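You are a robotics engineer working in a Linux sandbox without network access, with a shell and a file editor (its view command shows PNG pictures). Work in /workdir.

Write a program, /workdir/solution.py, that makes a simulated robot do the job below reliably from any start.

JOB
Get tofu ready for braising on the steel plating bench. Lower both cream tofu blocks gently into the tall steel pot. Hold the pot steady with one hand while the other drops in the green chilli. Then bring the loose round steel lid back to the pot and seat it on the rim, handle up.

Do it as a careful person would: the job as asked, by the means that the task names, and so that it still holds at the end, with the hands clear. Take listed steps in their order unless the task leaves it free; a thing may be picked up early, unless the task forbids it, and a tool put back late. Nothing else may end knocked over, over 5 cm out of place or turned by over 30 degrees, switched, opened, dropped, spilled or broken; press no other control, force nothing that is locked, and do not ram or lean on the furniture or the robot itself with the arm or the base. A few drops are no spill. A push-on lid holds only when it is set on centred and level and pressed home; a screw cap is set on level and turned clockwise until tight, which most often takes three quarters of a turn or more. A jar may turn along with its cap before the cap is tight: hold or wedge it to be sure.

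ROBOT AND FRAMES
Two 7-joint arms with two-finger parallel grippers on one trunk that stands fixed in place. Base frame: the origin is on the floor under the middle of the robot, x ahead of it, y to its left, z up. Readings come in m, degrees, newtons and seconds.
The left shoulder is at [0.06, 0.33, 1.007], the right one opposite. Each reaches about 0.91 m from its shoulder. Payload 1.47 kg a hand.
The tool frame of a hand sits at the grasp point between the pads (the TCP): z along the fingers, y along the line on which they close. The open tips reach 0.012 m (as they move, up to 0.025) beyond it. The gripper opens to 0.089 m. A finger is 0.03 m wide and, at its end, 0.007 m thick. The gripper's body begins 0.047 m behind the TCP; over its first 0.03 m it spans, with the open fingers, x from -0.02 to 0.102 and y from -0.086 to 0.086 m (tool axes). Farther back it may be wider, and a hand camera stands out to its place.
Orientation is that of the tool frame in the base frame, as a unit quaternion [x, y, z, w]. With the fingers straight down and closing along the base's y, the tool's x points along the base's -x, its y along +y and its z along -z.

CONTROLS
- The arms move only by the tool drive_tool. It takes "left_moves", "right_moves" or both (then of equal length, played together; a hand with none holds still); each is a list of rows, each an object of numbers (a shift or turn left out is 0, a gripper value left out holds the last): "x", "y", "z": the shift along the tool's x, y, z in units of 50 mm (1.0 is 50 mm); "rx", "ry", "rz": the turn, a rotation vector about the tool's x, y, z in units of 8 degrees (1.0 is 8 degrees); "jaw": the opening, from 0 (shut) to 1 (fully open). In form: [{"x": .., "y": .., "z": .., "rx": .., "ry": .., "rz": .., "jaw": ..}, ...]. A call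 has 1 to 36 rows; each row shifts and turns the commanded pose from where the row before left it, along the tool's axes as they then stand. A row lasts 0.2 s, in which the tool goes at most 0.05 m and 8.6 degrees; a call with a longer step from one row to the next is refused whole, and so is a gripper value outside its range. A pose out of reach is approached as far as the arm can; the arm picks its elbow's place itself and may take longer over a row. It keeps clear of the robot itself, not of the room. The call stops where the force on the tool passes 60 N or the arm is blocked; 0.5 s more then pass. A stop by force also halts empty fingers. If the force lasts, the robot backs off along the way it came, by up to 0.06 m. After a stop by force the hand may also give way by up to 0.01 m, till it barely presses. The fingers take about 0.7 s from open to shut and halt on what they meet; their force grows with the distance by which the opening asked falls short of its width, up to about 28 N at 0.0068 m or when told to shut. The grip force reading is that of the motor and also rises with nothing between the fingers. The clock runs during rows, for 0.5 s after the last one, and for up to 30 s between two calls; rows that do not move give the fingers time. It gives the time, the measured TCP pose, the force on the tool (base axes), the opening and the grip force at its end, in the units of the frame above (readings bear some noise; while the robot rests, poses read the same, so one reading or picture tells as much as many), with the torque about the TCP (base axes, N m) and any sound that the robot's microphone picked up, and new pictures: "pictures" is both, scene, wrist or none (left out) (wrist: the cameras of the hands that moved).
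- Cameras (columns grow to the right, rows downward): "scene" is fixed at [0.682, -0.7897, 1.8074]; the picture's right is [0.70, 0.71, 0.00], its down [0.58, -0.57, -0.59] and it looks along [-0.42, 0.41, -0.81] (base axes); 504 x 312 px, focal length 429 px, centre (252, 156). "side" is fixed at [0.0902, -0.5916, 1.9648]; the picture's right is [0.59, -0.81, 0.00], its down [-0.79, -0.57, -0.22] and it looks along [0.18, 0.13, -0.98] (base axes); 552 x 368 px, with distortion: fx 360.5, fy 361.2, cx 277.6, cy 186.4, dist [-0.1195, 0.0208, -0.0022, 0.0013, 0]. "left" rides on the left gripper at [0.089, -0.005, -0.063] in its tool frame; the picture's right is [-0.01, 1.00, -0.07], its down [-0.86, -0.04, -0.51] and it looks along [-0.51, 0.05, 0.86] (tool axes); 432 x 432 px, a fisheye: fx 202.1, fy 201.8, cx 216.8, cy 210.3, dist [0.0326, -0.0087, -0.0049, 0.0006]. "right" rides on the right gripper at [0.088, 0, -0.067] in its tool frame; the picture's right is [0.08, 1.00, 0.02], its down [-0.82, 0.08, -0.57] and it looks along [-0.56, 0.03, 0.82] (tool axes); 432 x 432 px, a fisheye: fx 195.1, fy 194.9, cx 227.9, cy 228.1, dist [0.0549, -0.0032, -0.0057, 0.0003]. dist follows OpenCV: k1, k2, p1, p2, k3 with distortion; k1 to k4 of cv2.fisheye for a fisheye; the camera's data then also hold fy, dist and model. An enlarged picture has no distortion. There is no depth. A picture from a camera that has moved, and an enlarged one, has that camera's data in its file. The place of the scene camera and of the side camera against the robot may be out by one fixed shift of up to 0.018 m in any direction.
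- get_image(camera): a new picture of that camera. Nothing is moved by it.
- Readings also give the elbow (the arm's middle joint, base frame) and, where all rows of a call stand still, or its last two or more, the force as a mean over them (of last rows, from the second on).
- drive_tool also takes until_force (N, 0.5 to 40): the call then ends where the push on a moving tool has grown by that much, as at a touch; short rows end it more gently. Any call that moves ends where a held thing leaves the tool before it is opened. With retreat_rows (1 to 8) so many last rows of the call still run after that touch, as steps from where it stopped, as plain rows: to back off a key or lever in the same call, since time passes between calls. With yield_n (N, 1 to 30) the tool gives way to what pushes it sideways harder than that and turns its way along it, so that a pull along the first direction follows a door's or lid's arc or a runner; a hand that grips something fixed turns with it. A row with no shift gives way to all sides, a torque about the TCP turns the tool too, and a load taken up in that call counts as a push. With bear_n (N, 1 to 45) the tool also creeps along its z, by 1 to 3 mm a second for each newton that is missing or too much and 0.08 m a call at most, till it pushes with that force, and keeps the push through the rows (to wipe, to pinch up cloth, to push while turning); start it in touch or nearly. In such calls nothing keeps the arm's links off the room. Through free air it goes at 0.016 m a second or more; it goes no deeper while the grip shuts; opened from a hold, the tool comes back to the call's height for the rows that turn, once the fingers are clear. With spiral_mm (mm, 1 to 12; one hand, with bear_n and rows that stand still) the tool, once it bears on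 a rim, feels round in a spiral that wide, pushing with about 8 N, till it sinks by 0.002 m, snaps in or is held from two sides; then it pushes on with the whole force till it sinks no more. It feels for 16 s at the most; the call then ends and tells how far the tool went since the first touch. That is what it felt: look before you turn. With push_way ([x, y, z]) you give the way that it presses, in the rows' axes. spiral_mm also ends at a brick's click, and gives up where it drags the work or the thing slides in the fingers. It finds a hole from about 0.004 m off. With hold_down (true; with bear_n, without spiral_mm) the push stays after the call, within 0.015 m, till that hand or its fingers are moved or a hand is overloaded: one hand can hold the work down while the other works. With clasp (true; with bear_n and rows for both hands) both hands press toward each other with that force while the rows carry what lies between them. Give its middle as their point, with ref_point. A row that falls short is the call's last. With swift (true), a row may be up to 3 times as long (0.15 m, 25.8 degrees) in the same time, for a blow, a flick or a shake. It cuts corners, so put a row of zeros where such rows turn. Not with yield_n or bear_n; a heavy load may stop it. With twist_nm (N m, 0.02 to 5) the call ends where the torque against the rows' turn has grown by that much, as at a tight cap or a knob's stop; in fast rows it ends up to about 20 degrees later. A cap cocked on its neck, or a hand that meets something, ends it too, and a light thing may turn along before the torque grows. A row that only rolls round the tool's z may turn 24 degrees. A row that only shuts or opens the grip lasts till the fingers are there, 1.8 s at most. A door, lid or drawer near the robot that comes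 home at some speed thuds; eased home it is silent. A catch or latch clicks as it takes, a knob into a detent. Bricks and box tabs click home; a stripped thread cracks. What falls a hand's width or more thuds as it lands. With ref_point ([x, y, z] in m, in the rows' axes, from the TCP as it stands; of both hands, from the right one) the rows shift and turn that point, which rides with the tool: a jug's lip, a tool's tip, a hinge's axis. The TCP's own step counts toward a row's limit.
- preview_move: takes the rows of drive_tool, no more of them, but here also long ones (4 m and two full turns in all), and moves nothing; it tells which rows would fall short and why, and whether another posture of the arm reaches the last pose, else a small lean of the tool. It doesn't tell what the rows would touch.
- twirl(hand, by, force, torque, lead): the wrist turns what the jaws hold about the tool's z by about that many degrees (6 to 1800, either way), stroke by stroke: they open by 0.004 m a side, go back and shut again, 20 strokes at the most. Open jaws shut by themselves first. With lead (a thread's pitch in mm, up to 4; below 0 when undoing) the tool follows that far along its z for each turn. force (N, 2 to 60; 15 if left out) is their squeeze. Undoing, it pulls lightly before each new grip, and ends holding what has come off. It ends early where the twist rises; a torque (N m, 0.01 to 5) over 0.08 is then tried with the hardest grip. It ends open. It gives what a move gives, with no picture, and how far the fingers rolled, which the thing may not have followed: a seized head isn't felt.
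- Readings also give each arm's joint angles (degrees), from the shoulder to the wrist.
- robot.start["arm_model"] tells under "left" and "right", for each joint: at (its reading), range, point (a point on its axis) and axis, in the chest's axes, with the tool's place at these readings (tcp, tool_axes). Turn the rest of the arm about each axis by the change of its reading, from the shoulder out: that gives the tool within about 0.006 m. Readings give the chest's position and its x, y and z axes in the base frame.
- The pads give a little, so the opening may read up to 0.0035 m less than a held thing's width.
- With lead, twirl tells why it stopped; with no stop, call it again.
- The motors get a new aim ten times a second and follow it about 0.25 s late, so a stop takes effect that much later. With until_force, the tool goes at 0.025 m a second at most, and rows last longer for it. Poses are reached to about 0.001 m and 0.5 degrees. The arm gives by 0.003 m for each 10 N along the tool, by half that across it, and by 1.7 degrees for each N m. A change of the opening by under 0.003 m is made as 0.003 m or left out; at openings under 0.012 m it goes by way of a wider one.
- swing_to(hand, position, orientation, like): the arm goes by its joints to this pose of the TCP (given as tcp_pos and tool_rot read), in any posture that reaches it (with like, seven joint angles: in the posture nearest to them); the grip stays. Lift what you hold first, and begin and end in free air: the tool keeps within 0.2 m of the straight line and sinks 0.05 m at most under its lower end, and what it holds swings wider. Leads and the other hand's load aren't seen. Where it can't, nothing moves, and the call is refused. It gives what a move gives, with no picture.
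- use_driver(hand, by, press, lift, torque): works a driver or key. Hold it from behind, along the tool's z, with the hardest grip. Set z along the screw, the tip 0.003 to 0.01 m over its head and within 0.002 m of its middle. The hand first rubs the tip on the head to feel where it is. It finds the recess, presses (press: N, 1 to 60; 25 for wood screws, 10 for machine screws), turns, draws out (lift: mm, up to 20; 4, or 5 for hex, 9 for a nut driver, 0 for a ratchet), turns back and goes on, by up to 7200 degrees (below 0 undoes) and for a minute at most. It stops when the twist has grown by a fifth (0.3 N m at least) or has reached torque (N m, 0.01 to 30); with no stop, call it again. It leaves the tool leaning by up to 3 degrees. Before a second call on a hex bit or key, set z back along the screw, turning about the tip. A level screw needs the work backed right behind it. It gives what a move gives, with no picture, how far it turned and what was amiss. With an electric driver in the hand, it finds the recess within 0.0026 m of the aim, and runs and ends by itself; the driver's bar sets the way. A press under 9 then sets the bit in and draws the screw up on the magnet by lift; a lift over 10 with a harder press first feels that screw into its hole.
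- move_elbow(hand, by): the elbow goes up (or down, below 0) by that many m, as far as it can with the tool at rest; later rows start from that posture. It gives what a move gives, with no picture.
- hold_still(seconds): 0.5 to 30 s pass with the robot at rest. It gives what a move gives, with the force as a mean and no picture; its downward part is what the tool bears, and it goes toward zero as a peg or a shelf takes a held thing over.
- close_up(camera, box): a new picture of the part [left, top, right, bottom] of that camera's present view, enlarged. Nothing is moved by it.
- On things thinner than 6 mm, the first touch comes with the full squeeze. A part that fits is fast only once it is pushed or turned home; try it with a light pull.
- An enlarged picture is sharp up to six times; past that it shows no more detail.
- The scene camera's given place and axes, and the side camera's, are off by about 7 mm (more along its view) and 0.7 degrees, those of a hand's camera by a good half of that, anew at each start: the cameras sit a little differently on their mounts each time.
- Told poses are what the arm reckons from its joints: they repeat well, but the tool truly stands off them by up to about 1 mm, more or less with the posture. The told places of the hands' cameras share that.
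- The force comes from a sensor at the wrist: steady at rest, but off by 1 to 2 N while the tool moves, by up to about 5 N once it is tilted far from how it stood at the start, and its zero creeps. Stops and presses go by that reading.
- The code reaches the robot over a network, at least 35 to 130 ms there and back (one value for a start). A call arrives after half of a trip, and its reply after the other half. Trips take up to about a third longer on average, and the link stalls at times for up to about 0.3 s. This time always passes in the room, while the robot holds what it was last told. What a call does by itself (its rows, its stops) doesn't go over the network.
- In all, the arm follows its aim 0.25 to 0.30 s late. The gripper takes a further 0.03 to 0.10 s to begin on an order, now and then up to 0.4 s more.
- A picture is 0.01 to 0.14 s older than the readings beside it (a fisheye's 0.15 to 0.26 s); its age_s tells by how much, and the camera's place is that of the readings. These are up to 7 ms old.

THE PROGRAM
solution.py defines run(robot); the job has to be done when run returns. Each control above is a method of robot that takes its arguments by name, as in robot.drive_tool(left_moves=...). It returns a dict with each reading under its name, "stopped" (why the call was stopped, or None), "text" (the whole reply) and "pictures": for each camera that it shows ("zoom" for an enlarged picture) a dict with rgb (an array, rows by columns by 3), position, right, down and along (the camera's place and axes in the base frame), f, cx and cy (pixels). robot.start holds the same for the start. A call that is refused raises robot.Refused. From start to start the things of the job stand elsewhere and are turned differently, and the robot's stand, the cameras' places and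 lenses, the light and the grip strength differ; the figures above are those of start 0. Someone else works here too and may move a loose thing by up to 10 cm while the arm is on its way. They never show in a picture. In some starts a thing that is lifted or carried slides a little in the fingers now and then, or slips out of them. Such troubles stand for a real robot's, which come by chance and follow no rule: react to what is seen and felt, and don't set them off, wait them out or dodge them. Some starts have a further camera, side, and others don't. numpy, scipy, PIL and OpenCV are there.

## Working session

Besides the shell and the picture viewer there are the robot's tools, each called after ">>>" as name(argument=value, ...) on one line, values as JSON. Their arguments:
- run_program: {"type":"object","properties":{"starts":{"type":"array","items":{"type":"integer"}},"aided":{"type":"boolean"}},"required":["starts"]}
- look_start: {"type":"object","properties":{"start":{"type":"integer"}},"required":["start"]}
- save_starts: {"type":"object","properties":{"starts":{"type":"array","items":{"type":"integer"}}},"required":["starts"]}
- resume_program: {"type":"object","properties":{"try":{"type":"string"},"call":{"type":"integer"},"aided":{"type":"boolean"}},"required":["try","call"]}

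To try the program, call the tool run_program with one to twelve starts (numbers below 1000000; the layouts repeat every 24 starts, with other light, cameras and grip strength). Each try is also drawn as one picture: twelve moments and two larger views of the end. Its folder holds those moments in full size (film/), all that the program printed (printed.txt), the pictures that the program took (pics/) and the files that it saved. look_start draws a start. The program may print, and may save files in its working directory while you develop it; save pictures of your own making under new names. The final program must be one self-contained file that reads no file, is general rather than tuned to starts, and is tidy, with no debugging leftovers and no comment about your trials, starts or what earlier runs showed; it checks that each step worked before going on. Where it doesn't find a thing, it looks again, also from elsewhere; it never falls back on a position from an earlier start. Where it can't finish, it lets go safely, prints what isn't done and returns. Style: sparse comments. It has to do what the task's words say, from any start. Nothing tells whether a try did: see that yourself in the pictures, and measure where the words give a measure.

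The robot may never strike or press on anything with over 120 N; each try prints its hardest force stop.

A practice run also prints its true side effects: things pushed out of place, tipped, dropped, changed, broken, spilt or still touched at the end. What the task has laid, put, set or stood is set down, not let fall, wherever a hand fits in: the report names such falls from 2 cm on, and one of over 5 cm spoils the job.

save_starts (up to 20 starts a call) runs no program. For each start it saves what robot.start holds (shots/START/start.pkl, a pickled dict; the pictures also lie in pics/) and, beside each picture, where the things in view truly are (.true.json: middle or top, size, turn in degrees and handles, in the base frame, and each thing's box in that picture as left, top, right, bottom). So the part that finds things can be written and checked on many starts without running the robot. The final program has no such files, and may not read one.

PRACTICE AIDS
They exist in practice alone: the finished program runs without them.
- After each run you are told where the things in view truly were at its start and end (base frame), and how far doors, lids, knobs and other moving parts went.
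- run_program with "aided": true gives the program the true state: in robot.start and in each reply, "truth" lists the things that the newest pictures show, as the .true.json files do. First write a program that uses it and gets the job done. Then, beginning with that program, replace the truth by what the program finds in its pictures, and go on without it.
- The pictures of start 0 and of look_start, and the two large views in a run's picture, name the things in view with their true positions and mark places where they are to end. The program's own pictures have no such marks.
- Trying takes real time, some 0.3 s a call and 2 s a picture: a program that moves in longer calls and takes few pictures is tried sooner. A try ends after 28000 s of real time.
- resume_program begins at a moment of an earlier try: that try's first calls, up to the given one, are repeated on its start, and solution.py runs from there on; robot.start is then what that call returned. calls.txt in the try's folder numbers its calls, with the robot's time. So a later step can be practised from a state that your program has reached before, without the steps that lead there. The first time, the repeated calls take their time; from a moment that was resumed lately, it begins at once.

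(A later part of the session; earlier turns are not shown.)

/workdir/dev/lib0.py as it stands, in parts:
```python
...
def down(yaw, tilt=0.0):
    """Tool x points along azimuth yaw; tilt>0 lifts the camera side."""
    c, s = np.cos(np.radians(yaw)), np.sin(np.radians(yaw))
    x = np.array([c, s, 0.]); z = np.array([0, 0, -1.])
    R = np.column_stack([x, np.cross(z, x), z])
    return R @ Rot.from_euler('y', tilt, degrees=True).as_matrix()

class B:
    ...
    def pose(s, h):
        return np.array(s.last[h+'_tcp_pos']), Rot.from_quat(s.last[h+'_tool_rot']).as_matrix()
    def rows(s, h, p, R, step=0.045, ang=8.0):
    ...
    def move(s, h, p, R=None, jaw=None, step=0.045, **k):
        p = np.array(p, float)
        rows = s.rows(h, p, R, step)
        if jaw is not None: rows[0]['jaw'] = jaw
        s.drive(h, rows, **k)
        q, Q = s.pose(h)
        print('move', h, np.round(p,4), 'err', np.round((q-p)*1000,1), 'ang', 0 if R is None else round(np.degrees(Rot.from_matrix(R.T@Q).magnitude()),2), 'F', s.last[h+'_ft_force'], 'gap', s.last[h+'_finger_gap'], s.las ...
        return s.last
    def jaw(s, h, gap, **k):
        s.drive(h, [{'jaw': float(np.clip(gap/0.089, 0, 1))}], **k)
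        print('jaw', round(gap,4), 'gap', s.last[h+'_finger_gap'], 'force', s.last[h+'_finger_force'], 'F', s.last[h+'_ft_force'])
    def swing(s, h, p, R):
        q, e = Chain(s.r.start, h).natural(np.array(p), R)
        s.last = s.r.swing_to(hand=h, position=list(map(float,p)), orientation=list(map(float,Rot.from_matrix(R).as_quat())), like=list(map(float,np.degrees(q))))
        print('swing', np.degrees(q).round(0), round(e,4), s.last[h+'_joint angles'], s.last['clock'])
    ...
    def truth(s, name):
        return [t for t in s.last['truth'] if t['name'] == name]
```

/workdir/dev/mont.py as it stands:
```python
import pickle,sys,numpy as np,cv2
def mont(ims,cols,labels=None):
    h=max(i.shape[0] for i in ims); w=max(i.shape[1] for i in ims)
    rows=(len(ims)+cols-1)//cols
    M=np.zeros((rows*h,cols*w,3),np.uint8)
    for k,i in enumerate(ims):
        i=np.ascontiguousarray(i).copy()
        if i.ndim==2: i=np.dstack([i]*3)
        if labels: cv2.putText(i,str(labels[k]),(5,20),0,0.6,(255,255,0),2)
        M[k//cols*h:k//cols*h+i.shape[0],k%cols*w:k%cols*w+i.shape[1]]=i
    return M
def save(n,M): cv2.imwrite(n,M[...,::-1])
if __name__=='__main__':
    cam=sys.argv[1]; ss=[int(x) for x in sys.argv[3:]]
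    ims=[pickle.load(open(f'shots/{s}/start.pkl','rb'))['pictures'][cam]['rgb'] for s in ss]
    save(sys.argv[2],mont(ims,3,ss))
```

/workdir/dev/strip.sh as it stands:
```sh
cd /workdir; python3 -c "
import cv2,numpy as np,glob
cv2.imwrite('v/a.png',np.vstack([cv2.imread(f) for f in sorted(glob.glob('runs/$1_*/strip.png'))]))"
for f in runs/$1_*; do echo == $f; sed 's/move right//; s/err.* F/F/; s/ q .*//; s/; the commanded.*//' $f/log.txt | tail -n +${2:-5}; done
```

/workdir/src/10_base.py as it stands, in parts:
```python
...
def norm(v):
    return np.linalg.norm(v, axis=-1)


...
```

```bash
cd /workdir && bash dev/strip.sh 014 5
```

```text
== runs/014_start1
 [ 0.7611 -0.2592  0.8416] F [0.2, -0.6, -0.1] gap 0.0201 0.1
jaw 0 gap 0.0 force 17.5 F [0.2, -0.5, 0.1]
[('tofu block', [0.534, -0.345, 0.827], None), ('tofu block', [0.629, -0.252, 0.827], None), ('tongs', [0.705, -0.294, 0.827], -173.0)] [0.0, 0.1, -0.1]
 [ 0.7611 -0.2592  0.8816] F [0.2, -0.3, -0.4] gap 0.0 17.4
 [ 0.6343 -0.2615  0.8816] F [-0.2, -0.1, 0.1] gap 0.0 17.7
[('tofu block', [0.534, -0.345, 0.827], None), ('tofu block', [0.629, -0.252, 0.827], None), ('tongs', [0.705, -0.294, 0.827], -173.0)] [0.0, 0.2, 0.2]
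swing [  47.  -10.    0.  120.   -8.   41. -127.] 0.0 [45.1, -9.5, 2.1, 119.7, -8.1, 41.4, -127.3] 22.5
jaw 0.026 gap 0.0261 force 0.1 F [0.0, -0.1, 0.1]
move left [ 0.5313 -0.2359  0.9311] F [0.0, 0.1, 0.2] gap 0.0261 0.0
move left [ 0.5551 -0.2532  0.8788] F [-0.1, 0.3, -0.1] gap 0.0261 0.0
jaw 0.022 gap 0.0219 force 0.1 F [-0.1, -0.1, 0.2]
[('tofu block', [0.534, -0.345, 0.827], None), ('tofu block', [0.629, -0.252, 0.827], None), ('tongs', [0.705, -0.294, 0.827], -173.0)] [-0.1, -0.1, 0.2]
 [ 0.6443 -0.2617  0.8816] F [0.2, -0.1, -0.2] gap 0.0 17.5
 [ 0.6543 -0.2619  0.8816] F [-0.1, -0.3, -0.2] gap 0.0 18.0
 [ 0.6643 -0.2621  0.8816] F [0.3, -0.4, -0.2] gap 0.0 17.7
[('tofu block', [0.534, -0.345, 0.827], None), ('tofu block', [0.629, -0.252, 0.827], None), ('tongs', [0.705, -0.294, 0.827], -173.0)] [-0.2, 0.0, 0.2]
 [ 0.6743 -0.2622  0.8816] F [0.1, -0.6, -0.4] gap 0.0 17.7
 [ 0.6843 -0.2624  0.8816] F [-0.2, -0.4, -0.2] gap 0.0 17.3
 [ 0.6943 -0.2626  0.8816] F [0.1, -0.2, 0.1] gap 0.0 17.4
[('tofu block', [0.534, -0.345, 0.827], None), ('tofu block', [0.629, -0.252, 0.827], None), ('tongs', [0.705, -0.294, 0.827], -173.0)] [-0.3, 0.2, 0.0]
 [ 0.7043 -0.2627  0.8816] F [0.0, -0.3, -0.4] gap 0.0 17.5
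 [ 0.7143 -0.2629  0.8816] F [0.0, -0.4, -0.2] gap 0.0 17.8
 [ 0.7243 -0.2631  0.8816] F [0.0, -0.4, -0.2] gap 0.0 17.5
 [ 0.7343 -0.2633  0.8816] F [0.1, -0.1, -0.4] gap 0.0 17.5
[('tofu block', [0.534, -0.345, 0.827], None), ('tofu block', [0.629, -0.252, 0.827], None), ('tongs', [0.705, -0.294, 0.827], -173.0)] [-0.2, 0.2, -0.1]
 [ 0.7443 -0.2634  0.8816] F [0.1, 0.1, -0.1] gap 0.0 17.9
 [ 0.7543 -0.2636  0.8816] F [0.1, -0.7, -0.1] gap 0.0 18.3
== runs/014_start12
 [ 0.7378 -0.3404  0.8586] F [0.0, 0.2, 0.7] gap 0.0196 0.0
jaw 0 gap 0.0032 force 25.1 F [-0.3, 0.8, 0.6]
[('tofu block', [0.508, -0.411, 0.844], None), ('tofu block', [0.613, -0.324, 0.845], None), ('tongs', [0.679, -0.377, 0.844], -171.0)] [-0.2, 0.1, 0.3]
 [ 0.7378 -0.3404  0.8986] F [-0.4, 0.2, -0.8] gap 0.0032 24.6
 [ 0.6343 -0.257   0.8986] F [-0.2, 0.0, -1.4] gap 0.0036 25.8
[('tofu block', [0.5, -0.413, 0.844], None), ('tofu block', [0.519, -0.249, 0.85], None), ('tongs', [0.588, -0.297, 0.858], -167.0)] [0.0, 0.0, 0.4]
swing [  47.  -10.    0.  117.   -8.   45. -125.] 0.0 [45.5, -9.9, 1.8, 117.3, -7.9, 44.3, -125.0] 22.2
jaw 0.026 gap 0.0256 force 0.0 F [0.1, 0.3, 0.6]
move left [ 0.5313 -0.2356  0.9484] F [0.1, 0.4, 1.3] gap 0.0256 0.0
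move left [ 0.5551 -0.2524  0.8959] F [0.3, 0.7, 0.4] gap 0.0256 0.1
jaw 0.022 gap 0.0216 force 0.1 F [0.3, 0.9, 0.5]
[('tofu block', [0.5, -0.413, 0.844], None), ('tofu block', [0.519, -0.249, 0.85], None), ('tongs', [0.588, -0.297, 0.858], -167.0)] [0.3, 0.9, 0.5]
 [ 0.6443 -0.2567  0.8986] F [-2.3, -0.5, -0.9] gap 0.0036 25.0
  STOPPED stopped in row 5 (right hand): the held thing left the tool
 [ 0.6543 -0.2563  0.8986] F [0.1, 0.3, 0.8] gap 0.0 22.5
 [ 0.6643 -0.256   0.8986] F [0.1, 0.1, 0.5] gap 0.0 23.0
[('tofu block', [0.5, -0.413, 0.844], None), ('tofu block', [0.526, -0.256, 0.845], None), ('tongs', [0.598, -0.3, 0.844], -165.0)] [0.1, 0.4, 0.3]
 [ 0.6743 -0.2556  0.8986] F [0.2, 0.2, 0.4] gap 0.0 22.8
 [ 0.6843 -0.2553  0.8986] F [0.1, 0.2, 0.5] gap 0.0 22.2
 [ 0.6943 -0.255   0.8986] F [0.1, 0.1, 0.5] gap 0.0 22.8
[('tofu block', [0.5, -0.413, 0.844], None), ('tofu block', [0.526, -0.256, 0.845], None), ('tongs', [0.598, -0.3, 0.844], -165.0)] [0.1, 0.5, 0.6]
 [ 0.7043 -0.2546  0.8986] F [0.0, 0.3, 0.5] gap 0.0 22.5
 [ 0.7142 -0.2543  0.8986] F [0.0, 0.2, 0.6] gap 0.0 22.6
 [ 0.7242 -0.254   0.8986] F [0.1, 0.3, 0.5] gap 0.0 22.4
 [ 0.7342 -0.2536  0.8986] F [-0.1, 0.3, 0.5] gap 0.0 22.8
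[('tofu block', [0.5, -0.413, 0.844], None), ('tofu block', [0.526, -0.256, 0.845], None), ('tongs', [0.598, -0.3, 0.844], -165.0)] [0.0, 0.4, 0.4]
 [ 0.7442 -0.2533  0.8986] F [0.1, -0.1, 0.8] gap 0.0 22.4
 [ 0.7542 -0.253   0.8986] F [0.1, 0.3, 0.5] gap 0.0 23.1
== runs/014_start17
 [ 0.7369 -0.2152  0.8556] F [-0.1, 0.1, -0.1] gap 0.02 0.1
jaw 0 gap 0.0 force 18.9 F [-0.1, -0.1, -0.1]
[('tofu block', [0.521, -0.342, 0.841], None), ('tofu block', [0.615, -0.251, 0.841], None), ('tongs', [0.713, -0.266, 0.841], -148.0)] [0.1, -0.1, 0.1]
 [ 0.7369 -0.2152  0.8956] F [-0.2, -0.2, -0.4] gap 0.0 18.8
 [ 0.6236 -0.2175  0.8956] F [0.0, -0.2, -0.1] gap 0.0 19.0
[('tofu block', [0.521, -0.342, 0.841], None), ('tofu block', [0.615, -0.251, 0.841], None), ('tongs', [0.713, -0.266, 0.841], -148.0)] [0.0, 0.0, 0.3]
swing [ 48.  -9.  -0. 114. -11.  50. -97.] 0.0 [43.1, -8.5, 4.7, 114.1, -9.7, 50.8, -97.4] 19.9
jaw 0.026 gap 0.026 force 0.0 F [-0.2, 0.0, 0.1]
move left [ 0.5304 -0.2329  0.9477] F [0.4, -0.5, 0.0] gap 0.026 0.0
move left [ 0.5531 -0.2453  0.8936] F [-0.1, 0.2, 0.3] gap 0.026 0.0
jaw 0.022 gap 0.022 force 0.0 F [0.0, 0.1, 0.2]
[('tofu block', [0.521, -0.342, 0.841], None), ('tofu block', [0.615, -0.251, 0.841], None), ('tongs', [0.713, -0.266, 0.841], -148.0)] [0.0, 0.1, 0.2]
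 [ 0.6324 -0.2128  0.8956] F [-0.2, -0.2, -0.2] gap 0.0 19.3
 [ 0.6412 -0.208   0.8956] F [-0.1, 0.1, -0.1] gap 0.0 18.6
 [ 0.65   -0.2033  0.8956] F [-0.2, -0.2, -0.4] gap 0.0 18.8
[('tofu block', [0.521, -0.342, 0.841], None), ('tofu block', [0.615, -0.251, 0.841], None), ('tongs', [0.713, -0.266, 0.841], -148.0)] [0.0, 0.0, 0.2]
 [ 0.6588 -0.1985  0.8956] F [-0.2, -0.2, -0.1] gap 0.0 18.7
 [ 0.6676 -0.1938  0.8956] F [-0.3, -0.1, -0.2] gap 0.0 18.5
 [ 0.6764 -0.189   0.8956] F [-0.2, -0.1, -0.2] gap 0.0 18.9
[('tofu block', [0.521, -0.342, 0.841], None), ('tofu block', [0.615, -0.251, 0.841], None), ('tongs', [0.713, -0.266, 0.841], -148.0)] [0.0, 0.1, 0.2]
 [ 0.6852 -0.1842  0.8956] F [0.0, -0.3, -0.2] gap 0.0 18.6
 [ 0.694  -0.1795  0.8956] F [0.2, 0.0, -0.2] gap 0.0 19.1
 [ 0.7028 -0.1747  0.8956] F [0.1, -0.1, -0.3] gap 0.0 19.0
 [ 0.7116 -0.17    0.8956] F [-0.1, 0.0, -0.1] gap 0.0 18.7
[('tofu block', [0.521, -0.342, 0.841], None), ('tofu block', [0.615, -0.251, 0.841], None), ('tongs', [0.713, -0.266, 0.841], -148.0)] [0.2, 0.1, 0.2]
 [ 0.7204 -0.1652  0.8956] F [0.0, -0.1, -0.2] gap 0.0 18.5
 [ 0.7292 -0.1605  0.8956] F [0.1, 0.0, -0.2] gap 0.0 19.3
== runs/014_start19
 [ 0.6932 -0.3419  0.8446] F [0.2, 0.0, 0.0] gap 0.0196 0.0
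jaw 0 gap 0.0039 force 26.7 F [0.1, 0.2, 0.2]
[('tofu block', [0.5, -0.433, 0.83], None), ('tofu block', [0.596, -0.347, 0.831], None), ('tongs', [0.697, -0.378, 0.83], 175.0)] [-0.1, -0.2, -0.2]
 [ 0.6932 -0.3419  0.8846] F [-0.1, 0.1, -2.2] gap 0.0039 26.1
 [ 0.6327 -0.2769  0.8846] F [0.3, -0.1, -2.1] gap 0.0039 26.0
[('tofu block', [0.5, -0.433, 0.83], None), ('tofu block', [0.535, -0.284, 0.871], None), ('tongs', [0.635, -0.314, 0.871], 176.0)] [-0.2, -0.2, -0.1]
swing [  47.  -10.   -0.  120.   -6.   40. -139.] 0.0 [41.8, -9.9, 4.8, 120.3, -4.6, 39.8, -140.2] 22.9
jaw 0.026 gap 0.026 force 0.0 F [0.1, -0.3, -0.4]
move left [ 0.5313 -0.2369  0.9334] F [-0.1, -0.1, 0.2] gap 0.026 0.1
  STOPPED stopped in row 13 (left hand): the force on the tool changed by as much as was asked
move left [ 0.5548 -0.2559  0.8816] F [0.2, -0.3, -0.6] gap 0.026 0.1
jaw 0.022 gap 0.0221 force 0.3 F [-0.2, -0.2, -0.4]
[('tofu block', [0.5, -0.433, 0.83], None), ('tofu block', [0.536, -0.285, 0.867], None), ('tongs', [0.636, -0.315, 0.871], 176.0)] [-0.2, -0.2, -0.4]
 [ 0.6425 -0.2788  0.8846] F [-0.8, 0.3, -2.6] gap 0.0039 26.0
 [ 0.6524 -0.2807  0.8846] F [-2.4, 0.4, -2.9] gap 0.0039 26.5
 [ 0.6622 -0.2826  0.8846] F [0.0, 0.0, -2.1] gap 0.0039 25.3
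[('tofu block', [0.5, -0.433, 0.83], None), ('tofu block', [0.559, -0.288, 0.868], None), ('tongs', [0.665, -0.319, 0.872], 175.0)] [0.0, -0.3, -0.6]
 [ 0.672  -0.2845  0.8846] F [0.0, 0.1, -2.4] gap 0.0039 26.1
 [ 0.6818 -0.2864  0.8846] F [0.1, -0.2, -2.4] gap 0.0039 26.4
 [ 0.6916 -0.2883  0.8846] F [-0.2, 0.0, -2.2] gap 0.0039 26.1
[('tofu block', [0.5, -0.433, 0.83], None), ('tofu block', [0.588, -0.294, 0.868], None), ('tongs', [0.695, -0.325, 0.872], 176.0)] [0.0, -0.2, -0.6]
 [ 0.7015 -0.2902  0.8846] F [-0.1, -0.5, -2.0] gap 0.0039 25.9
 [ 0.7113 -0.2921  0.8846] F [0.3, 0.0, -2.2] gap 0.0039 25.6
 [ 0.7211 -0.294   0.8846] F [0.0, -0.1, -2.3] gap 0.0039 25.9
 [ 0.7309 -0.2959  0.8846] F [0.1, -0.3, -2.2] gap 0.0039 25.9
[('tofu block', [0.5, -0.433, 0.83], None), ('tofu block', [0.626, -0.301, 0.858], None), ('tongs', [0.732, -0.332, 0.871], 176.0)] [0.1, 0.0, -0.2]
 [ 0.7407 -0.2978  0.8846] F [0.1, 0.2, -2.3] gap 0.0039 26.1
 [ 0.7505 -0.2997  0.8846] F [0.1, -0.3, -2.5] gap 0.0039 26.2
```

View /workdir/v/a.png

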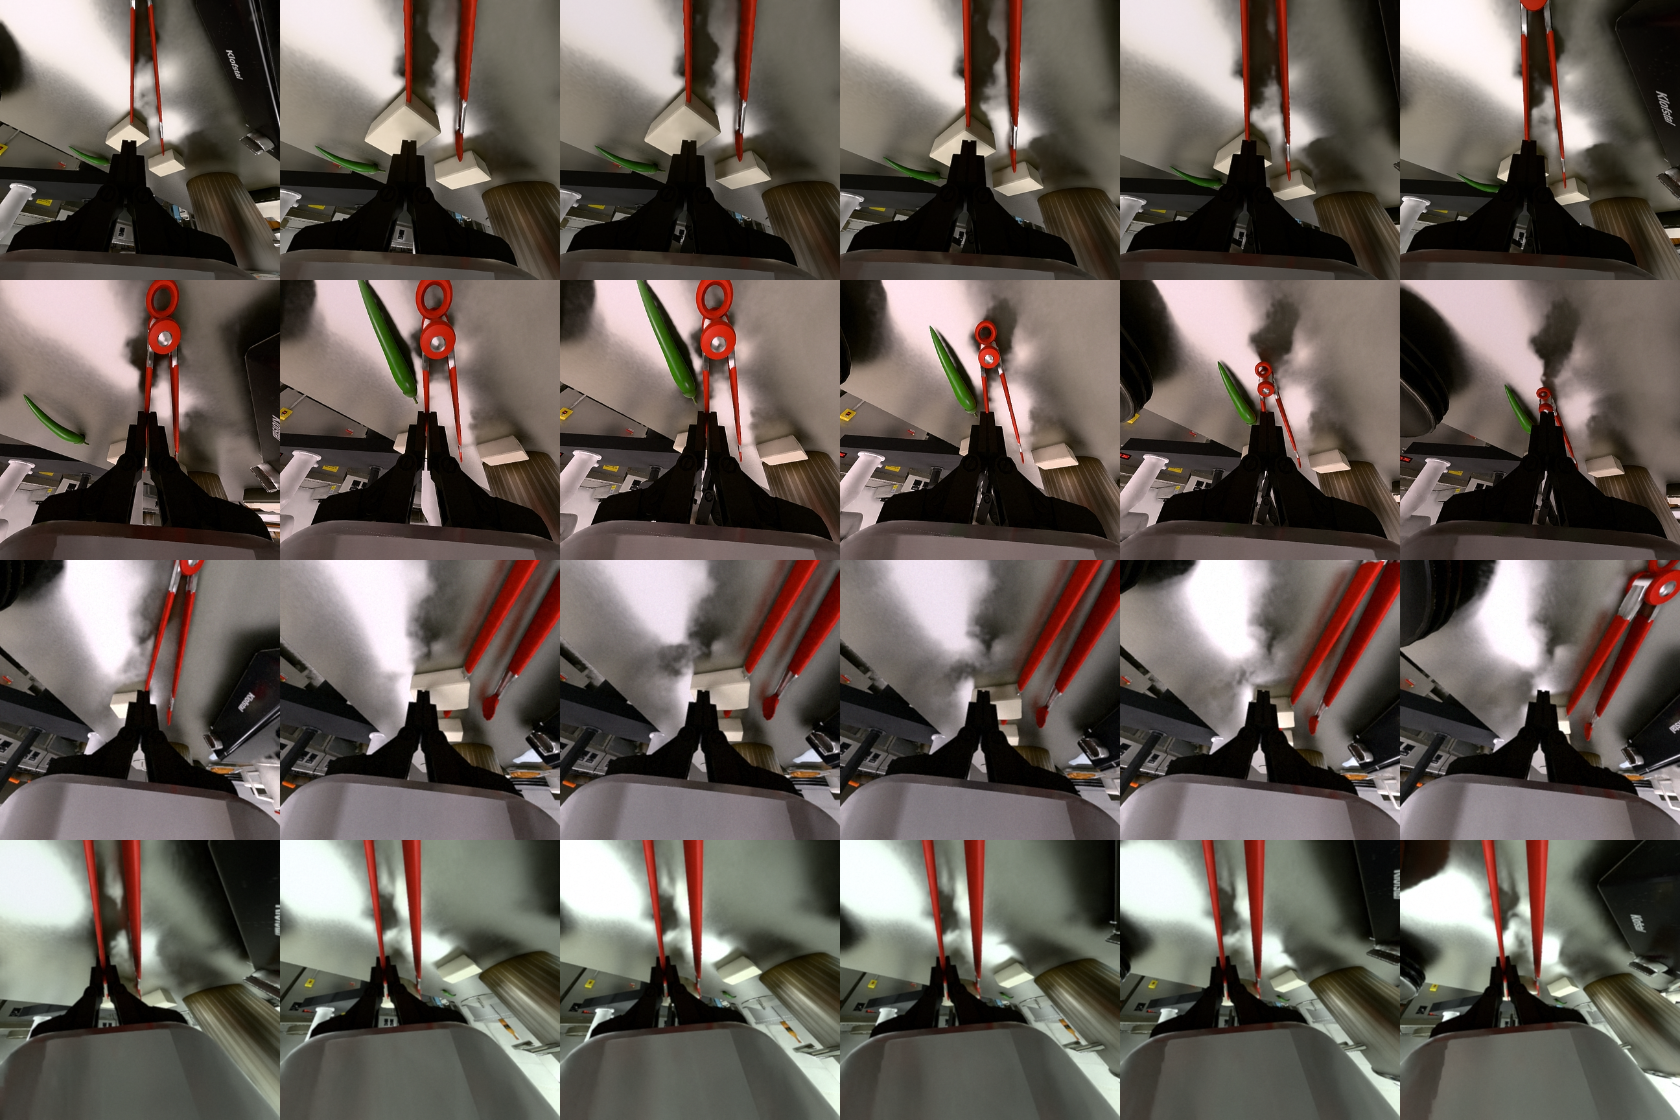

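```bash
cd /workdir && for s in 1 12 17 19; do sed -n 5p runs/014_start$s/log.txt | cut -c1-170; done; grep left runs/014_start19/log.txt | cut -c1-120; ls runs/014_start19/film; cat dev/show.py; python3 - <<'E'
import cv2,glob,numpy as np
f=sorted(glob.glob('runs/014_start19/film/*'))
im=[cv2.imread(x) for x in f]; print([i.shape for i in im])
cv2.imwrite('v/a.png',np.hstack(im[6:9]))
E
```

```text
move right [ 0.7611 -0.2592  0.8416] err [-48.9  -0.8  99.2] ang 0.73 F [0.2, -0.6, -0.1] gap 0.0201 0.1 q [5, 63, 1, 21, 0, 104, 7]
move right [ 0.7378 -0.3404  0.8586] err [-8.8 -0.  20.5] ang 0.25 F [0.0, 0.2, 0.7] gap 0.0196 0.0 q [0, 67, -1, 24, 1, 97, -3]
move right [ 0.7369 -0.2152  0.8556] err [-25.4   0.1  64.1] ang 0.33 F [-0.1, 0.1, -0.1] gap 0.02 0.1 q [11, 65, 0, 21, -2, 102, -17]
move right [ 0.6932 -0.3419  0.8446] err [ 0.5  0.2 -1.1] ang 0.43 F [0.2, 0.0, 0.0] gap 0.0196 0.0 q [-1, 48, 0, 63, 1, 77, 9]
move left [ 0.5313 -0.2369  0.9334] err [ 0.8 -0.3  1. ] ang 0.42 F [-0.1, -0.1, 0.2] gap 0.026 0.1 q [50, 35, 0, 83, -1
  STOPPED stopped in row 13 (left hand): the force on the tool changed by as much as was asked; the commanded pose now l
move left [ 0.5548 -0.2559  0.8816] err [-11.4   9.4  25. ] ang 0.45 F [0.2, -0.3, -0.6] gap 0.026 0.1 q [49, 40, 1, 80,
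00_0s.png
01_7s.png
02_7s.png
03_15s.png
04_23s.png
05_29s.png
06_29s.png
07_36s.png
08_41s.png
09_49s.png
10_49s.png
11_51s.png
import sys,cv2,numpy as np
sys.path.insert(0,'dev')
from mont import mont,save
out=sys.argv[1]; cols=int(sys.argv[2]); size=int(sys.argv[3])
ims=[]
for f in sys.argv[4:]:
    i=cv2.imread(f)[...,::-1]; k=size/max(i.shape[:2]); ims.append(cv2.resize(i,None,fx=k,fy=k,interpolation=cv2.INTER_AREA if k<1 else cv2.INTER_CUBIC))
save(out,mont(ims,cols,[f.split('/')[-1][:-4] for f in sys.argv[4:]]))
[(400, 640, 3), (400, 640, 3), (400, 640, 3), (400, 640, 3), (400, 640, 3), (400, 640, 3), (400, 640, 3), (400, 640, 3), (400, 640, 3), (400, 640, 3), (400, 640, 3), (400, 640, 3)]
```

View /workdir/v/a.png

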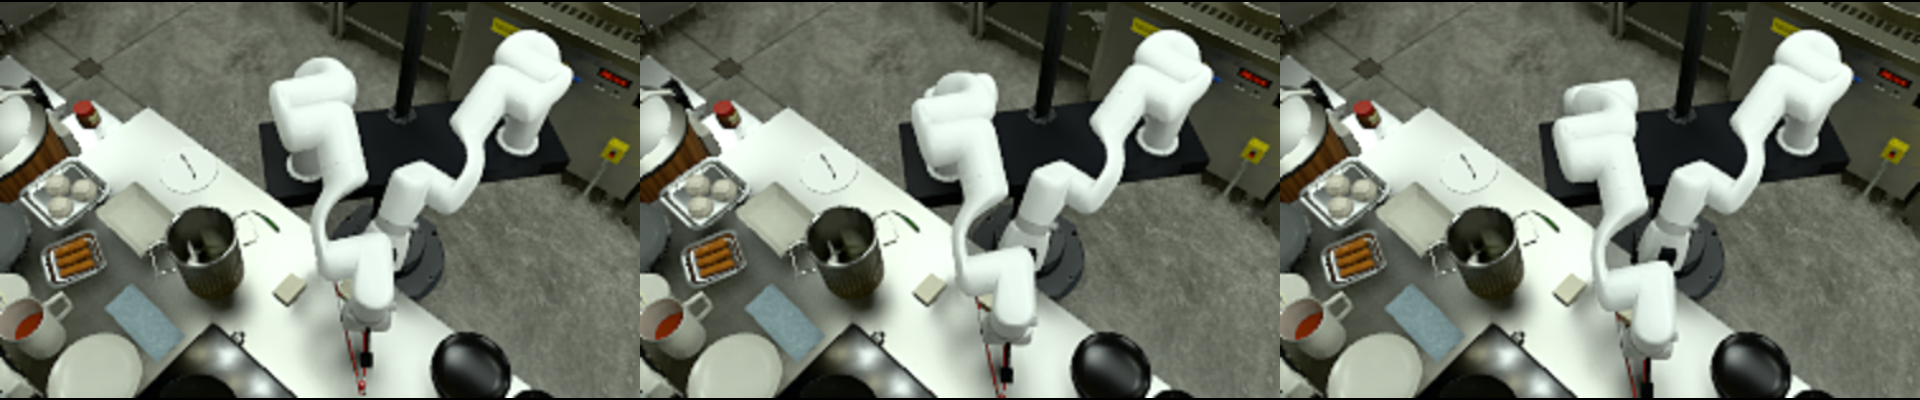

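```bash
cd /workdir && cat > dev/e9.py <<'E'
import sys
def axes(t):
    c = np.array(t['corners']); a = c[1]-c[0]; e = c[2]-c[1]
    if np.linalg.norm(a) < np.linalg.norm(e): a, e = e, a
    yaw = np.degrees(np.arctan2(a[1], a[0]))
    return yaw+180 if np.cos(np.radians(yaw+45)) < 0 else yaw
SPEC={(0.612,-0.323):(0.0388,0.0156,53),(0.629,-0.252):(0.0356,0.0244,41),(0.615,-0.251):(0.0364,0.0244,71),(0.597,-0.347):(-0.0084,0.022,31)}
def run(robot):
    sys.stdout=open('full.txt','w'); log=open('log.txt','w')
    b = B(robot); h='right'
    pot = b.truth('soup pot')[0]; tofus = sorted(b.truth('tofu block'), key=lambda t: np.linalg.norm(np.array(t['centre'])-pot['centre']))
    bench = pot['foot_top_z'][0]
    b.swing('left', [0.33, 0.33, 1.25], down(10))
    t = tofus[1]; yaw = axes(t); ctr = np.array(t['centre'])
    ex,ey,ang=SPEC[min(SPEC,key=lambda k:np.linalg.norm(ctr[:2]-k))]
    entry=ctr+ex*down(yaw)[:,0]+ey*down(yaw+90)[:,0]; u=down(yaw+ang)[:,0]
    R = down(yaw+ang,8)
    tip=entry+0.07*u; tip[2]=bench+0.005; tcp=tip-0.025*R[:,2]
    b.swing(h, [tcp[0]-0.1, tcp[1], 1.05], R); b.jaw(h,0.02)
    P=[]
    def snap(c):
        r=robot.close_up(camera=c,box=[76,90,356,370]); P.append(r['pictures']['zoom']['rgb']); print([(t['name'][:4],t['centre']) for t in r['truth'] if t['name'][:2]=='to'][-2:],file=log)
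    b.move(h, tcp+[0,0,0.04], R)
    b.move(h, tcp, R, step=0.003, until_force=3)
    b.jaw(h,0)
    D=0.11
    b.move(h, tcp-D*u+[0,0,0.001], R, step=0.01)
    RL=down(yaw,50)
    pl=ctr-D*u+[0,0,0.015+0.012]-0.025*RL[:,2]
    b.swing('left', pl+[-0.12,0.2,0.2], RL); b.jaw('left',0.018)
    b.move('left', pl+[0,0,0.02], RL)
    b.move('left', pl-[0,0,0.02], RL, step=0.001, until_force=5); snap('left')
    for d in np.arange(0.005,D+0.001,0.005):
        b.move(h, tcp+(d-D)*u+[0,0,0.001], R, step=0.001)
        print('%.0f: pull %.1f pin %.1f |'%(d*1000,-np.dot(b.last['right_ft_force'],u),b.last['left_ft_force'][2]),end=' ',file=log)
        if round(d*1000) in (15,30,50,80,110): snap('left')
    cv2.imwrite('strip.png',np.hstack([cv2.resize(p,(280,280)) for p in P])[...,::-1]); log.close()
E
cat dev/lib0.py dev/kin0.py dev/e9.py > solution.py
```

```text
(no output)
```

>>> run_program(starts=[1,17,19], aided=true)

```text
start 1: the program crashed; ended at 19 s after 8 calls; force stops 0; side effects: tongs was pushed out of place; tongs/arm is still touched; picture: runs/015_start1/film.png
truly, at the start (base frame, m): tofu block middle [0.534, -0.345, 0.827]; soup pot middle [0.403, -0.518, 0.902], turned 144.0 degrees; tofu block middle [0.629, -0.252, 0.827]; chilli middle [0.536, -0.165, 0.822], turned -124.0 degrees; pot lid middle [0.159, -0.637, 0.832], turned 115.0 degrees
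truly, at the end (base frame, m): tofu block middle [0.519, -0.355, 0.827]; soup pot middle [0.403, -0.518, 0.902], turned 144.0 degrees; tofu block middle [0.522, -0.245, 0.828]; chilli middle [0.536, -0.165, 0.822], turned -124.0 degrees; pot lid middle [0.159, -0.637, 0.832], turned 115.0 degrees; tongs middle [0.596, -0.29, 0.828], turned -175.0 degrees; induction plate heat dial middle [0.652, -0.466, 0.849], turned to 210.0 degrees (shut 210.0, open 0.0); side plate middle [0.527, -0.257, 0.658], turned -160.0 degrees; side plate middle [0.527, -0.258, 0.647], turned 117.0 degrees; side plate middle [0.527, -0.258, 0.636], turned 105.0 degrees; side plate middle [0.528, -0.258, 0.625], turned -138.0 degrees; side plate middle [0.527, -0.258, 0.614], turned -111.0 degrees; side plate middle [0.527, -0.258, 0.603], turned 27.0 degrees; side plate middle [0.526, -0.258, 0.592], turned 68.0 degrees; side plate middle [0.527, -0.257, 0.581], turned -159.0 degrees; side plate middle [0.762, -0.002, 0.847], turned -151.0 degrees
truly, parts that move: induction plate heat dial turns from 210 (shut) to 0 (open) degrees: 210 at the start, 210 to 210 on the way, 210 at the end
Traceback (most recent call last):
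  File "solution.py", line 116, in run
    b.swing('left', pl+[-0.12,0.2,0.2], RL); b.jaw('left',0.018)
    ~~~~~~~^^^^^^^^^^^^^^^^^^^^^^^^^^^^^^^^
  File "solution.py", line 45, in swing
    s.last = s.r.swing_to(hand=h, position=list(map(float,p)), orientation=list(map(float,Rot.from_matrix(R).as_quat())), like=list(map(float,np.degrees(q))))
             ~~~~~~~~~~~~^^^^^^^^^^^^^^^^^^^^^^^^^^^^^^^^^^^^^^^^^^^^^^^^^^^^^^^^^^^^^^^^^^^^^^^^^^^^^^^^^^^^^^^^^^^^^^^^^^^^^^^^^^^^^^^^^^^^^^^^^^^^^^^^^^^^^
Refused: it found no way there; nothing moved

start 17: the program ran to its end; ended at 88 s after 41 calls; force stops 0; side effects: tongs/arm is still touched; picture: runs/015_start17/film.png
truly, at the start (base frame, m): tofu block middle [0.521, -0.342, 0.841]; soup pot middle [0.424, -0.532, 0.916], turned 113.0 degrees; tofu block middle [0.615, -0.251, 0.841]; chilli middle [0.301, -0.364, 0.836], turned 3.0 degrees; pot lid middle [0.115, -0.644, 0.846], turned 74.0 degrees
truly, at the end (base frame, m): tofu block middle [0.484, -0.382, 0.841]; soup pot middle [0.424, -0.532, 0.916], turned 113.0 degrees; tofu block middle [0.613, -0.259, 0.841]; chilli middle [0.301, -0.364, 0.836], turned 3.0 degrees; pot lid middle [0.115, -0.644, 0.846], turned 74.0 degrees; tongs middle [0.714, -0.267, 0.841], turned -145.0 degrees; side plate middle [0.749, 0.007, 0.85], turned -98.0 degrees; side plate middle [0.749, 0.008, 0.861], turned 120.0 degrees; side plate middle [0.75, 0.007, 0.839], turned 115.0 degrees; sizzle board middle [0.935, -0.117, 0.862], turned 154.0 degrees; sizzle board middle [0.935, -0.117, 0.886], turned 153.0 degrees; sizzle board middle [0.935, -0.116, 0.838], turned 153.0 degrees; sizzle board middle [0.935, -0.116, 0.91], turned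 153.0 degrees; induction plate heat dial middle [0.638, -0.464, 0.862], turned to 210.0 degrees (shut 210.0, open 0.0); sizzle board middle [0.936, -0.117, 0.934], turned 154.0 degrees; sizzle board middle [0.71, -0.074, 0.624], turned -102.0 degrees
truly, parts that move: induction plate heat dial turns from 210 (shut) to 0 (open) degrees: 210 at the start, 210 to 210 on the way, 210 at the end

start 19: the program ran to its end; ended at 90 s after 42 calls; force stops 0; side effects: tongs/arm is still touched; picture: runs/015_start19/film.png
truly, at the start (base frame, m): tofu block middle [0.5, -0.433, 0.83]; soup pot middle [0.415, -0.613, 0.905], turned 104.0 degrees; tofu block middle [0.597, -0.347, 0.831]; chilli middle [0.292, -0.469, 0.825], turned 42.0 degrees; pot lid middle [0.081, -0.67, 0.835], turned -156.0 degrees
truly, at the end (base frame, m): tofu block middle [0.5, -0.433, 0.83]; soup pot middle [0.415, -0.613, 0.905], turned 104.0 degrees; tofu block middle [0.597, -0.347, 0.833]; chilli middle [0.292, -0.469, 0.825], turned 42.0 degrees; pot lid middle [0.081, -0.67, 0.835], turned -156.0 degrees; tongs middle [0.697, -0.378, 0.833], turned 175.0 degrees; induction plate heat dial middle [0.61, -0.56, 0.852], turned to 210.0 degrees (shut 210.0, open 0.0); side plate middle [0.506, -0.349, 0.661], turned -135.0 degrees; side plate middle [0.506, -0.351, 0.65], turned 141.0 degrees; side plate middle [0.506, -0.35, 0.639], turned 130.0 degrees; side plate middle [0.507, -0.35, 0.628], turned -114.0 degrees; side plate middle [0.506, -0.35, 0.617], turned -87.0 degrees; side plate middle [0.762, -0.066, 0.839], turned -69.0 degrees; side plate middle [0.762, -0.066, 0.85], turned 149.0 degrees; side plate middle [0.763, -0.066, 0.829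], turned 144.0 degrees; side plate middle [0.505, -0.35, 0.606], turned 52.0 degrees
truly, parts that move: induction plate heat dial turns from 210 (shut) to 0 (open) degrees: 210 at the start, 210 to 210 on the way, 210 at the end
```

```bash
cd /workdir && bash dev/strip.sh 015 1
```

```text
== runs/015_start1
== runs/015_start17
[('tofu', [0.52, -0.309, 0.841]), ('tong', [0.618, -0.32, 0.841])]
5: pull 0.9 pin 0.3 | 10: pull 0.6 pin 0.4 | 15: pull -0.0 pin 0.4 | [('tofu', [0.533, -0.302, 0.841]), ('tong', [0.632, -0.312, 0.842])]
20: pull -0.1 pin 0.4 | 25: pull -0.1 pin 0.3 | 30: pull -0.1 pin 0.2 | [('tofu', [0.544, -0.295, 0.842]), ('tong', [0.643, -0.305, 0.842])]
35: pull -0.1 pin 0.4 | 40: pull -0.4 pin 0.3 | 45: pull -0.2 pin 0.3 | 50: pull -0.2 pin 0.4 | [('tofu', [0.562, -0.285, 0.841]), ('tong', [0.661, -0.296, 0.842])]
55: pull -0.2 pin 0.4 | 60: pull -0.1 pin 0.4 | 65: pull 0.1 pin 0.3 | 70: pull 0.0 pin 0.4 | 75: pull -0.0 pin 0.3 | 80: pull -0.3 pin 0.2 | [('tofu', [0.588, -0.273, 0.841]), ('tong', [0.689, -0.282, 0.842])]
85: pull 0.1 pin 0.2 | 90: pull -0.1 pin 0.2 | 95: pull -0.3 pin 0.1 | 100: pull -0.1 pin 0.1 | 105: pull 0.1 pin 0.2 | 110: pull -0.0 pin 0.3 | [('tofu', [0.613, -0.259, 0.841]), ('tong', [0.714, -0.267, 0.841])]
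== runs/015_start19
[('tofu', [0.489, -0.327, 0.834]), ('tong', [0.589, -0.357, 0.834])]
5: pull -0.1 pin -0.8 | 10: pull 0.1 pin -0.5 | 15: pull -0.2 pin -0.7 | [('tofu', [0.503, -0.33, 0.833]), ('tong', [0.603, -0.36, 0.833])]
20: pull 0.1 pin -0.6 | 25: pull 0.1 pin -0.6 | 30: pull -0.0 pin -0.7 | [('tofu', [0.518, -0.333, 0.832]), ('tong', [0.618, -0.364, 0.832])]
35: pull 0.2 pin -0.8 | 40: pull -0.2 pin -0.7 | 45: pull -0.0 pin -0.5 | 50: pull -0.1 pin -0.6 | [('tofu', [0.538, -0.337, 0.833]), ('tong', [0.639, -0.367, 0.833])]
55: pull -0.1 pin -0.4 | 60: pull -0.2 pin -0.6 | 65: pull -0.2 pin -0.6 | 70: pull 0.3 pin -0.7 | 75: pull -0.0 pin -0.5 | 80: pull 0.3 pin -0.6 | [('tofu', [0.567, -0.342, 0.834]), ('tong', [0.667, -0.373, 0.833])]
85: pull 0.1 pin -0.7 | 90: pull -0.0 pin -0.6 | 95: pull -0.0 pin -0.6 | 100: pull -0.1 pin -0.7 | 105: pull 0.1 pin -0.8 | 110: pull -0.0 pin -0.7 | [('tofu', [0.597, -0.347, 0.833]), ('tong', [0.697, -0.378, 0.833])]
```

View /workdir/v/a.png

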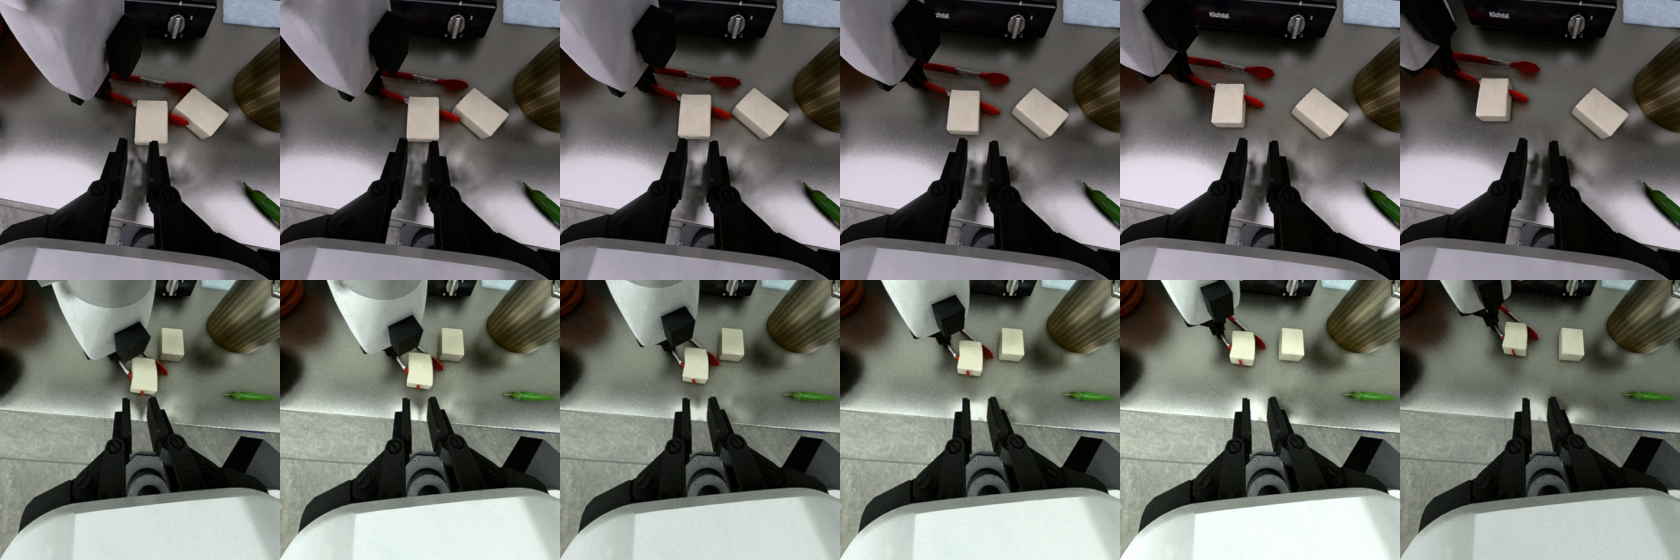

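```bash
cd /workdir && for s in 17 19; do grep -A1 -E "STOPPED|left" runs/015_start$s/full.txt | cut -c1-260 | head -8; done; sed -n 8,14p runs/015_start17/calls.txt | cut -c1-200
```

```text
move left [ 0.5041 -0.2903  0.9041] err [-29.3  48.   43.2] ang 0.18 F [-0.1, 0.2, 0.3] gap 0.018 0.1 q [44, 27, 7, 100, -75, 8, 78]
move left [ 0.5041 -0.2903  0.8641] err [-27.5  44.9  78.7] ang 0.18 F [0.0, 0.1, 0.3] gap 0.018 0.0 q [44, 28, 6, 99, -76, 8, 79]
move right [ 0.6245 -0.276   0.8568] err [-0.6  0.4 -0.9] ang 0.53 F [-0.8, -0.4, 0.4] gap 0.004 21.3 q [3, 20, 0, 111, 5, 40, -27]
move left [ 0.4747 -0.3134  0.8941] err [-39.7  66.1  58.4] ang 0.27 F [0.1, 0.0, -0.6] gap 0.0176 0.1 q [49, 23, 5, 104, -77, 11, 84]
move left [ 0.4747 -0.3134  0.8541] err [-39.8  66.3  98.8] ang 0.27 F [0.1, 0.0, -0.6] gap 0.0176 0.0 q [49, 23, 5, 104, -77, 11, 84]
move right [ 0.5677 -0.3177  0.8458] err [ 0.   0.5 -1.2] ang 0.18 F [0.0, -0.3, -2.2] gap 0.0039 25.5 q [-7, 12, 9, 125, -6, 34, 17]
8 21.9 s swing_to
9 23.3 s drive_tool
10 25.3 s drive_tool
11 33.1 s drive_tool
12 40.9 s drive_tool
13 47.4 s drive_tool
14 47.5 s close_up
```

```bash
cd /workdir && cat > dev/e10.py <<'E'
def run(robot):
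    b=B(robot)
    p,R=b.pose('left'); print(p,b.last['left_joint angles'],b.pose('right')[0])
    tgt=np.array([0.5041,-0.2903,0.8741])
    for name,t,Q in [('same',tgt,R),('shift+y',tgt+[0.1,0.25,0],R),('t30',tgt,down(-43,30)),('t20rev',tgt,down(137,-25)),('yaw-15',tgt,down(-15,35))]:
        r=robot.preview_move(left_moves=b.rows('left',t,Q)); print(name,r['text'][:420])
E
cat dev/lib0.py dev/kin0.py dev/e10.py > solution.py; grep -E "^swing|left" runs/014_start12/log.txt | cut -c1-200;  grep -E "^swing" runs/015_start17/full.txt
```

```text
swing [ -0. -28.   0.  95.   0. 113.  10.] 0.0 [1.0, -27.8, -0.7, 94.5, -0.1, 113.3, 10.4] 3.4
swing [ -1.  33.   0.  56.  -0. 101.  -3.] 0.0 [-1.0, 33.7, 0.3, 55.1, -0.6, 101.3, -2.8] 6.9
swing [  47.  -10.    0.  117.   -8.   45. -125.] 0.0 [45.5, -9.9, 1.8, 117.3, -7.9, 44.3, -125.0] 22.2
move left [ 0.5313 -0.2356  0.9484] err [0.6 0.1 0.7] ang 0.09 F [0.1, 0.4, 1.3] gap 0.0256 0.0 q [50, 35, 1, 80, -14, 36, -115]
move left [ 0.5551 -0.2524  0.8959] err [-0.2  0.4 -1.8] ang 0.15 F [0.3, 0.7, 0.4] gap 0.0256 0.1 q [49, 45, 1, 73, -15, 33, -115]
  STOPPED stopped in row 5 (right hand): the held thing left the tool; the commanded pose is now the measured one
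swing [ -0. -28.   0.  95.   0. 113.  10.] 0.0 [1.1, -28.0, -0.7, 94.7, -0.2, 113.0, 10.4] 3.4
swing [ 10.  11.  -0.  92.   3.  70. -20.] 0.0 [5.4, 10.9, 4.8, 91.9, 1.5, 69.6, -18.7] 7.4
swing [ 51. -17.   0. 137. -33.  12.  38.] 0.0 [48.8, -17.2, 2.2, 137.6, -31.6, 11.7, 36.9] 21.9
```

>>> resume_program(try="015_start17", call=10, aided=true)

```text
start 17: the program ran to its end; ended at 26 s after 5 calls; force stops 0; side effects: tongs was pushed out of place; tongs/arm is still touched; picture: runs/016_start17/film.png
truly, at the start (base frame, m): tofu block middle [0.521, -0.342, 0.841]; soup pot middle [0.424, -0.532, 0.916], turned 113.0 degrees; tofu block middle [0.615, -0.251, 0.841]; chilli middle [0.301, -0.364, 0.836], turned 3.0 degrees; pot lid middle [0.115, -0.644, 0.846], turned 74.0 degrees
truly, at the end (base frame, m): tofu block middle [0.484, -0.382, 0.841]; soup pot middle [0.424, -0.532, 0.916], turned 113.0 degrees; tofu block middle [0.52, -0.309, 0.841]; chilli middle [0.301, -0.364, 0.836], turned 3.0 degrees; pot lid middle [0.115, -0.644, 0.846], turned 74.0 degrees; tongs middle [0.618, -0.319, 0.841], turned -145.0 degrees; induction plate heat dial middle [0.638, -0.464, 0.862], turned to 210.0 degrees (shut 210.0, open 0.0); side plate middle [0.749, 0.007, 0.85], turned -98.0 degrees; side plate middle [0.749, 0.008, 0.861], turned 120.0 degrees; side plate middle [0.75, 0.007, 0.839], turned 115.0 degrees; sizzle board middle [0.71, -0.074, 0.624], turned -102.0 degrees; induction plate middle [0.817, -0.537, 0.858], turned -136.0 degrees; sizzle board middle [0.708, -0.075, 0.6], turned -102.0 degrees; sizzle plate middle [0.831, -0.551, 0.909], turned 134.0 degrees; sizzle board middle [0.935, -0.117, 0.862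], turned 154.0 degrees; sizzle board middle [0.935, -0.117, 0.886], turned 153.0 degrees
truly, parts that move: induction plate heat dial turns from 210 (shut) to 0 (open) degrees: 210 at the start, 210 to 210 on the way, 210 at the end
[ 0.4747 -0.2423  0.9475] [44.5, 27.4, 7.1, 100.7, -75.9, 8.8, 78.5] [ 0.6203 -0.2782  0.8561]
same left hand would fall short: row 1, 2, 3 (row 1: the arm would meet the other arm; short by 0.028 m and 0.0 degrees; another posture of the arm reaches the last pose)
shift+y every row is in reach
t30 left hand would fall short: row 1, 2, 3 (row 1: the arm would meet the other arm; short by 0.031 m and 7.0 degrees; another posture of the arm reaches the last pose)
t20rev left hand would fall short: row 1, 2, 3, 4, 5, 6, 7, 8, 9, 10, 11, 12, 13, 14, 15, 16, 17, 18, 19, 20, 21, 22, 23 (row 1: the arm would meet the other arm; short by 0.002 m and 4.0 degrees; another posture of the arm reaches the last pose)
yaw-15 left hand would fall short: row 1, 2, 3, 4 (row 1: the arm would meet the other arm; short by 0.023 m and 8.0 degrees; another posture of the arm reaches the last pose)
```

```bash
cd /workdir
python3 - <<'E'
s=open('dev/e9.py').read()
s=s.replace("b.swing('left', pl+[-0.12,0.2,0.2], RL); b.jaw('left',0.018)","b.move('left', pl+[-0.10,0.14,0.025], RL); b.jaw('left',0.018)")
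s=s.replace("b.swing('left', [0.33, 0.33, 1.25], down(10))","b.swing('left', [0.42, 0.05, 1.05], down(-45,45))")
s=s.replace("RL=down(yaw,50)","RL=down(yaw,45)")
open('dev/e9.py','w').write(s)
E
cat dev/lib0.py dev/kin0.py dev/e9.py > solution.py
```

```text
(no output)
```

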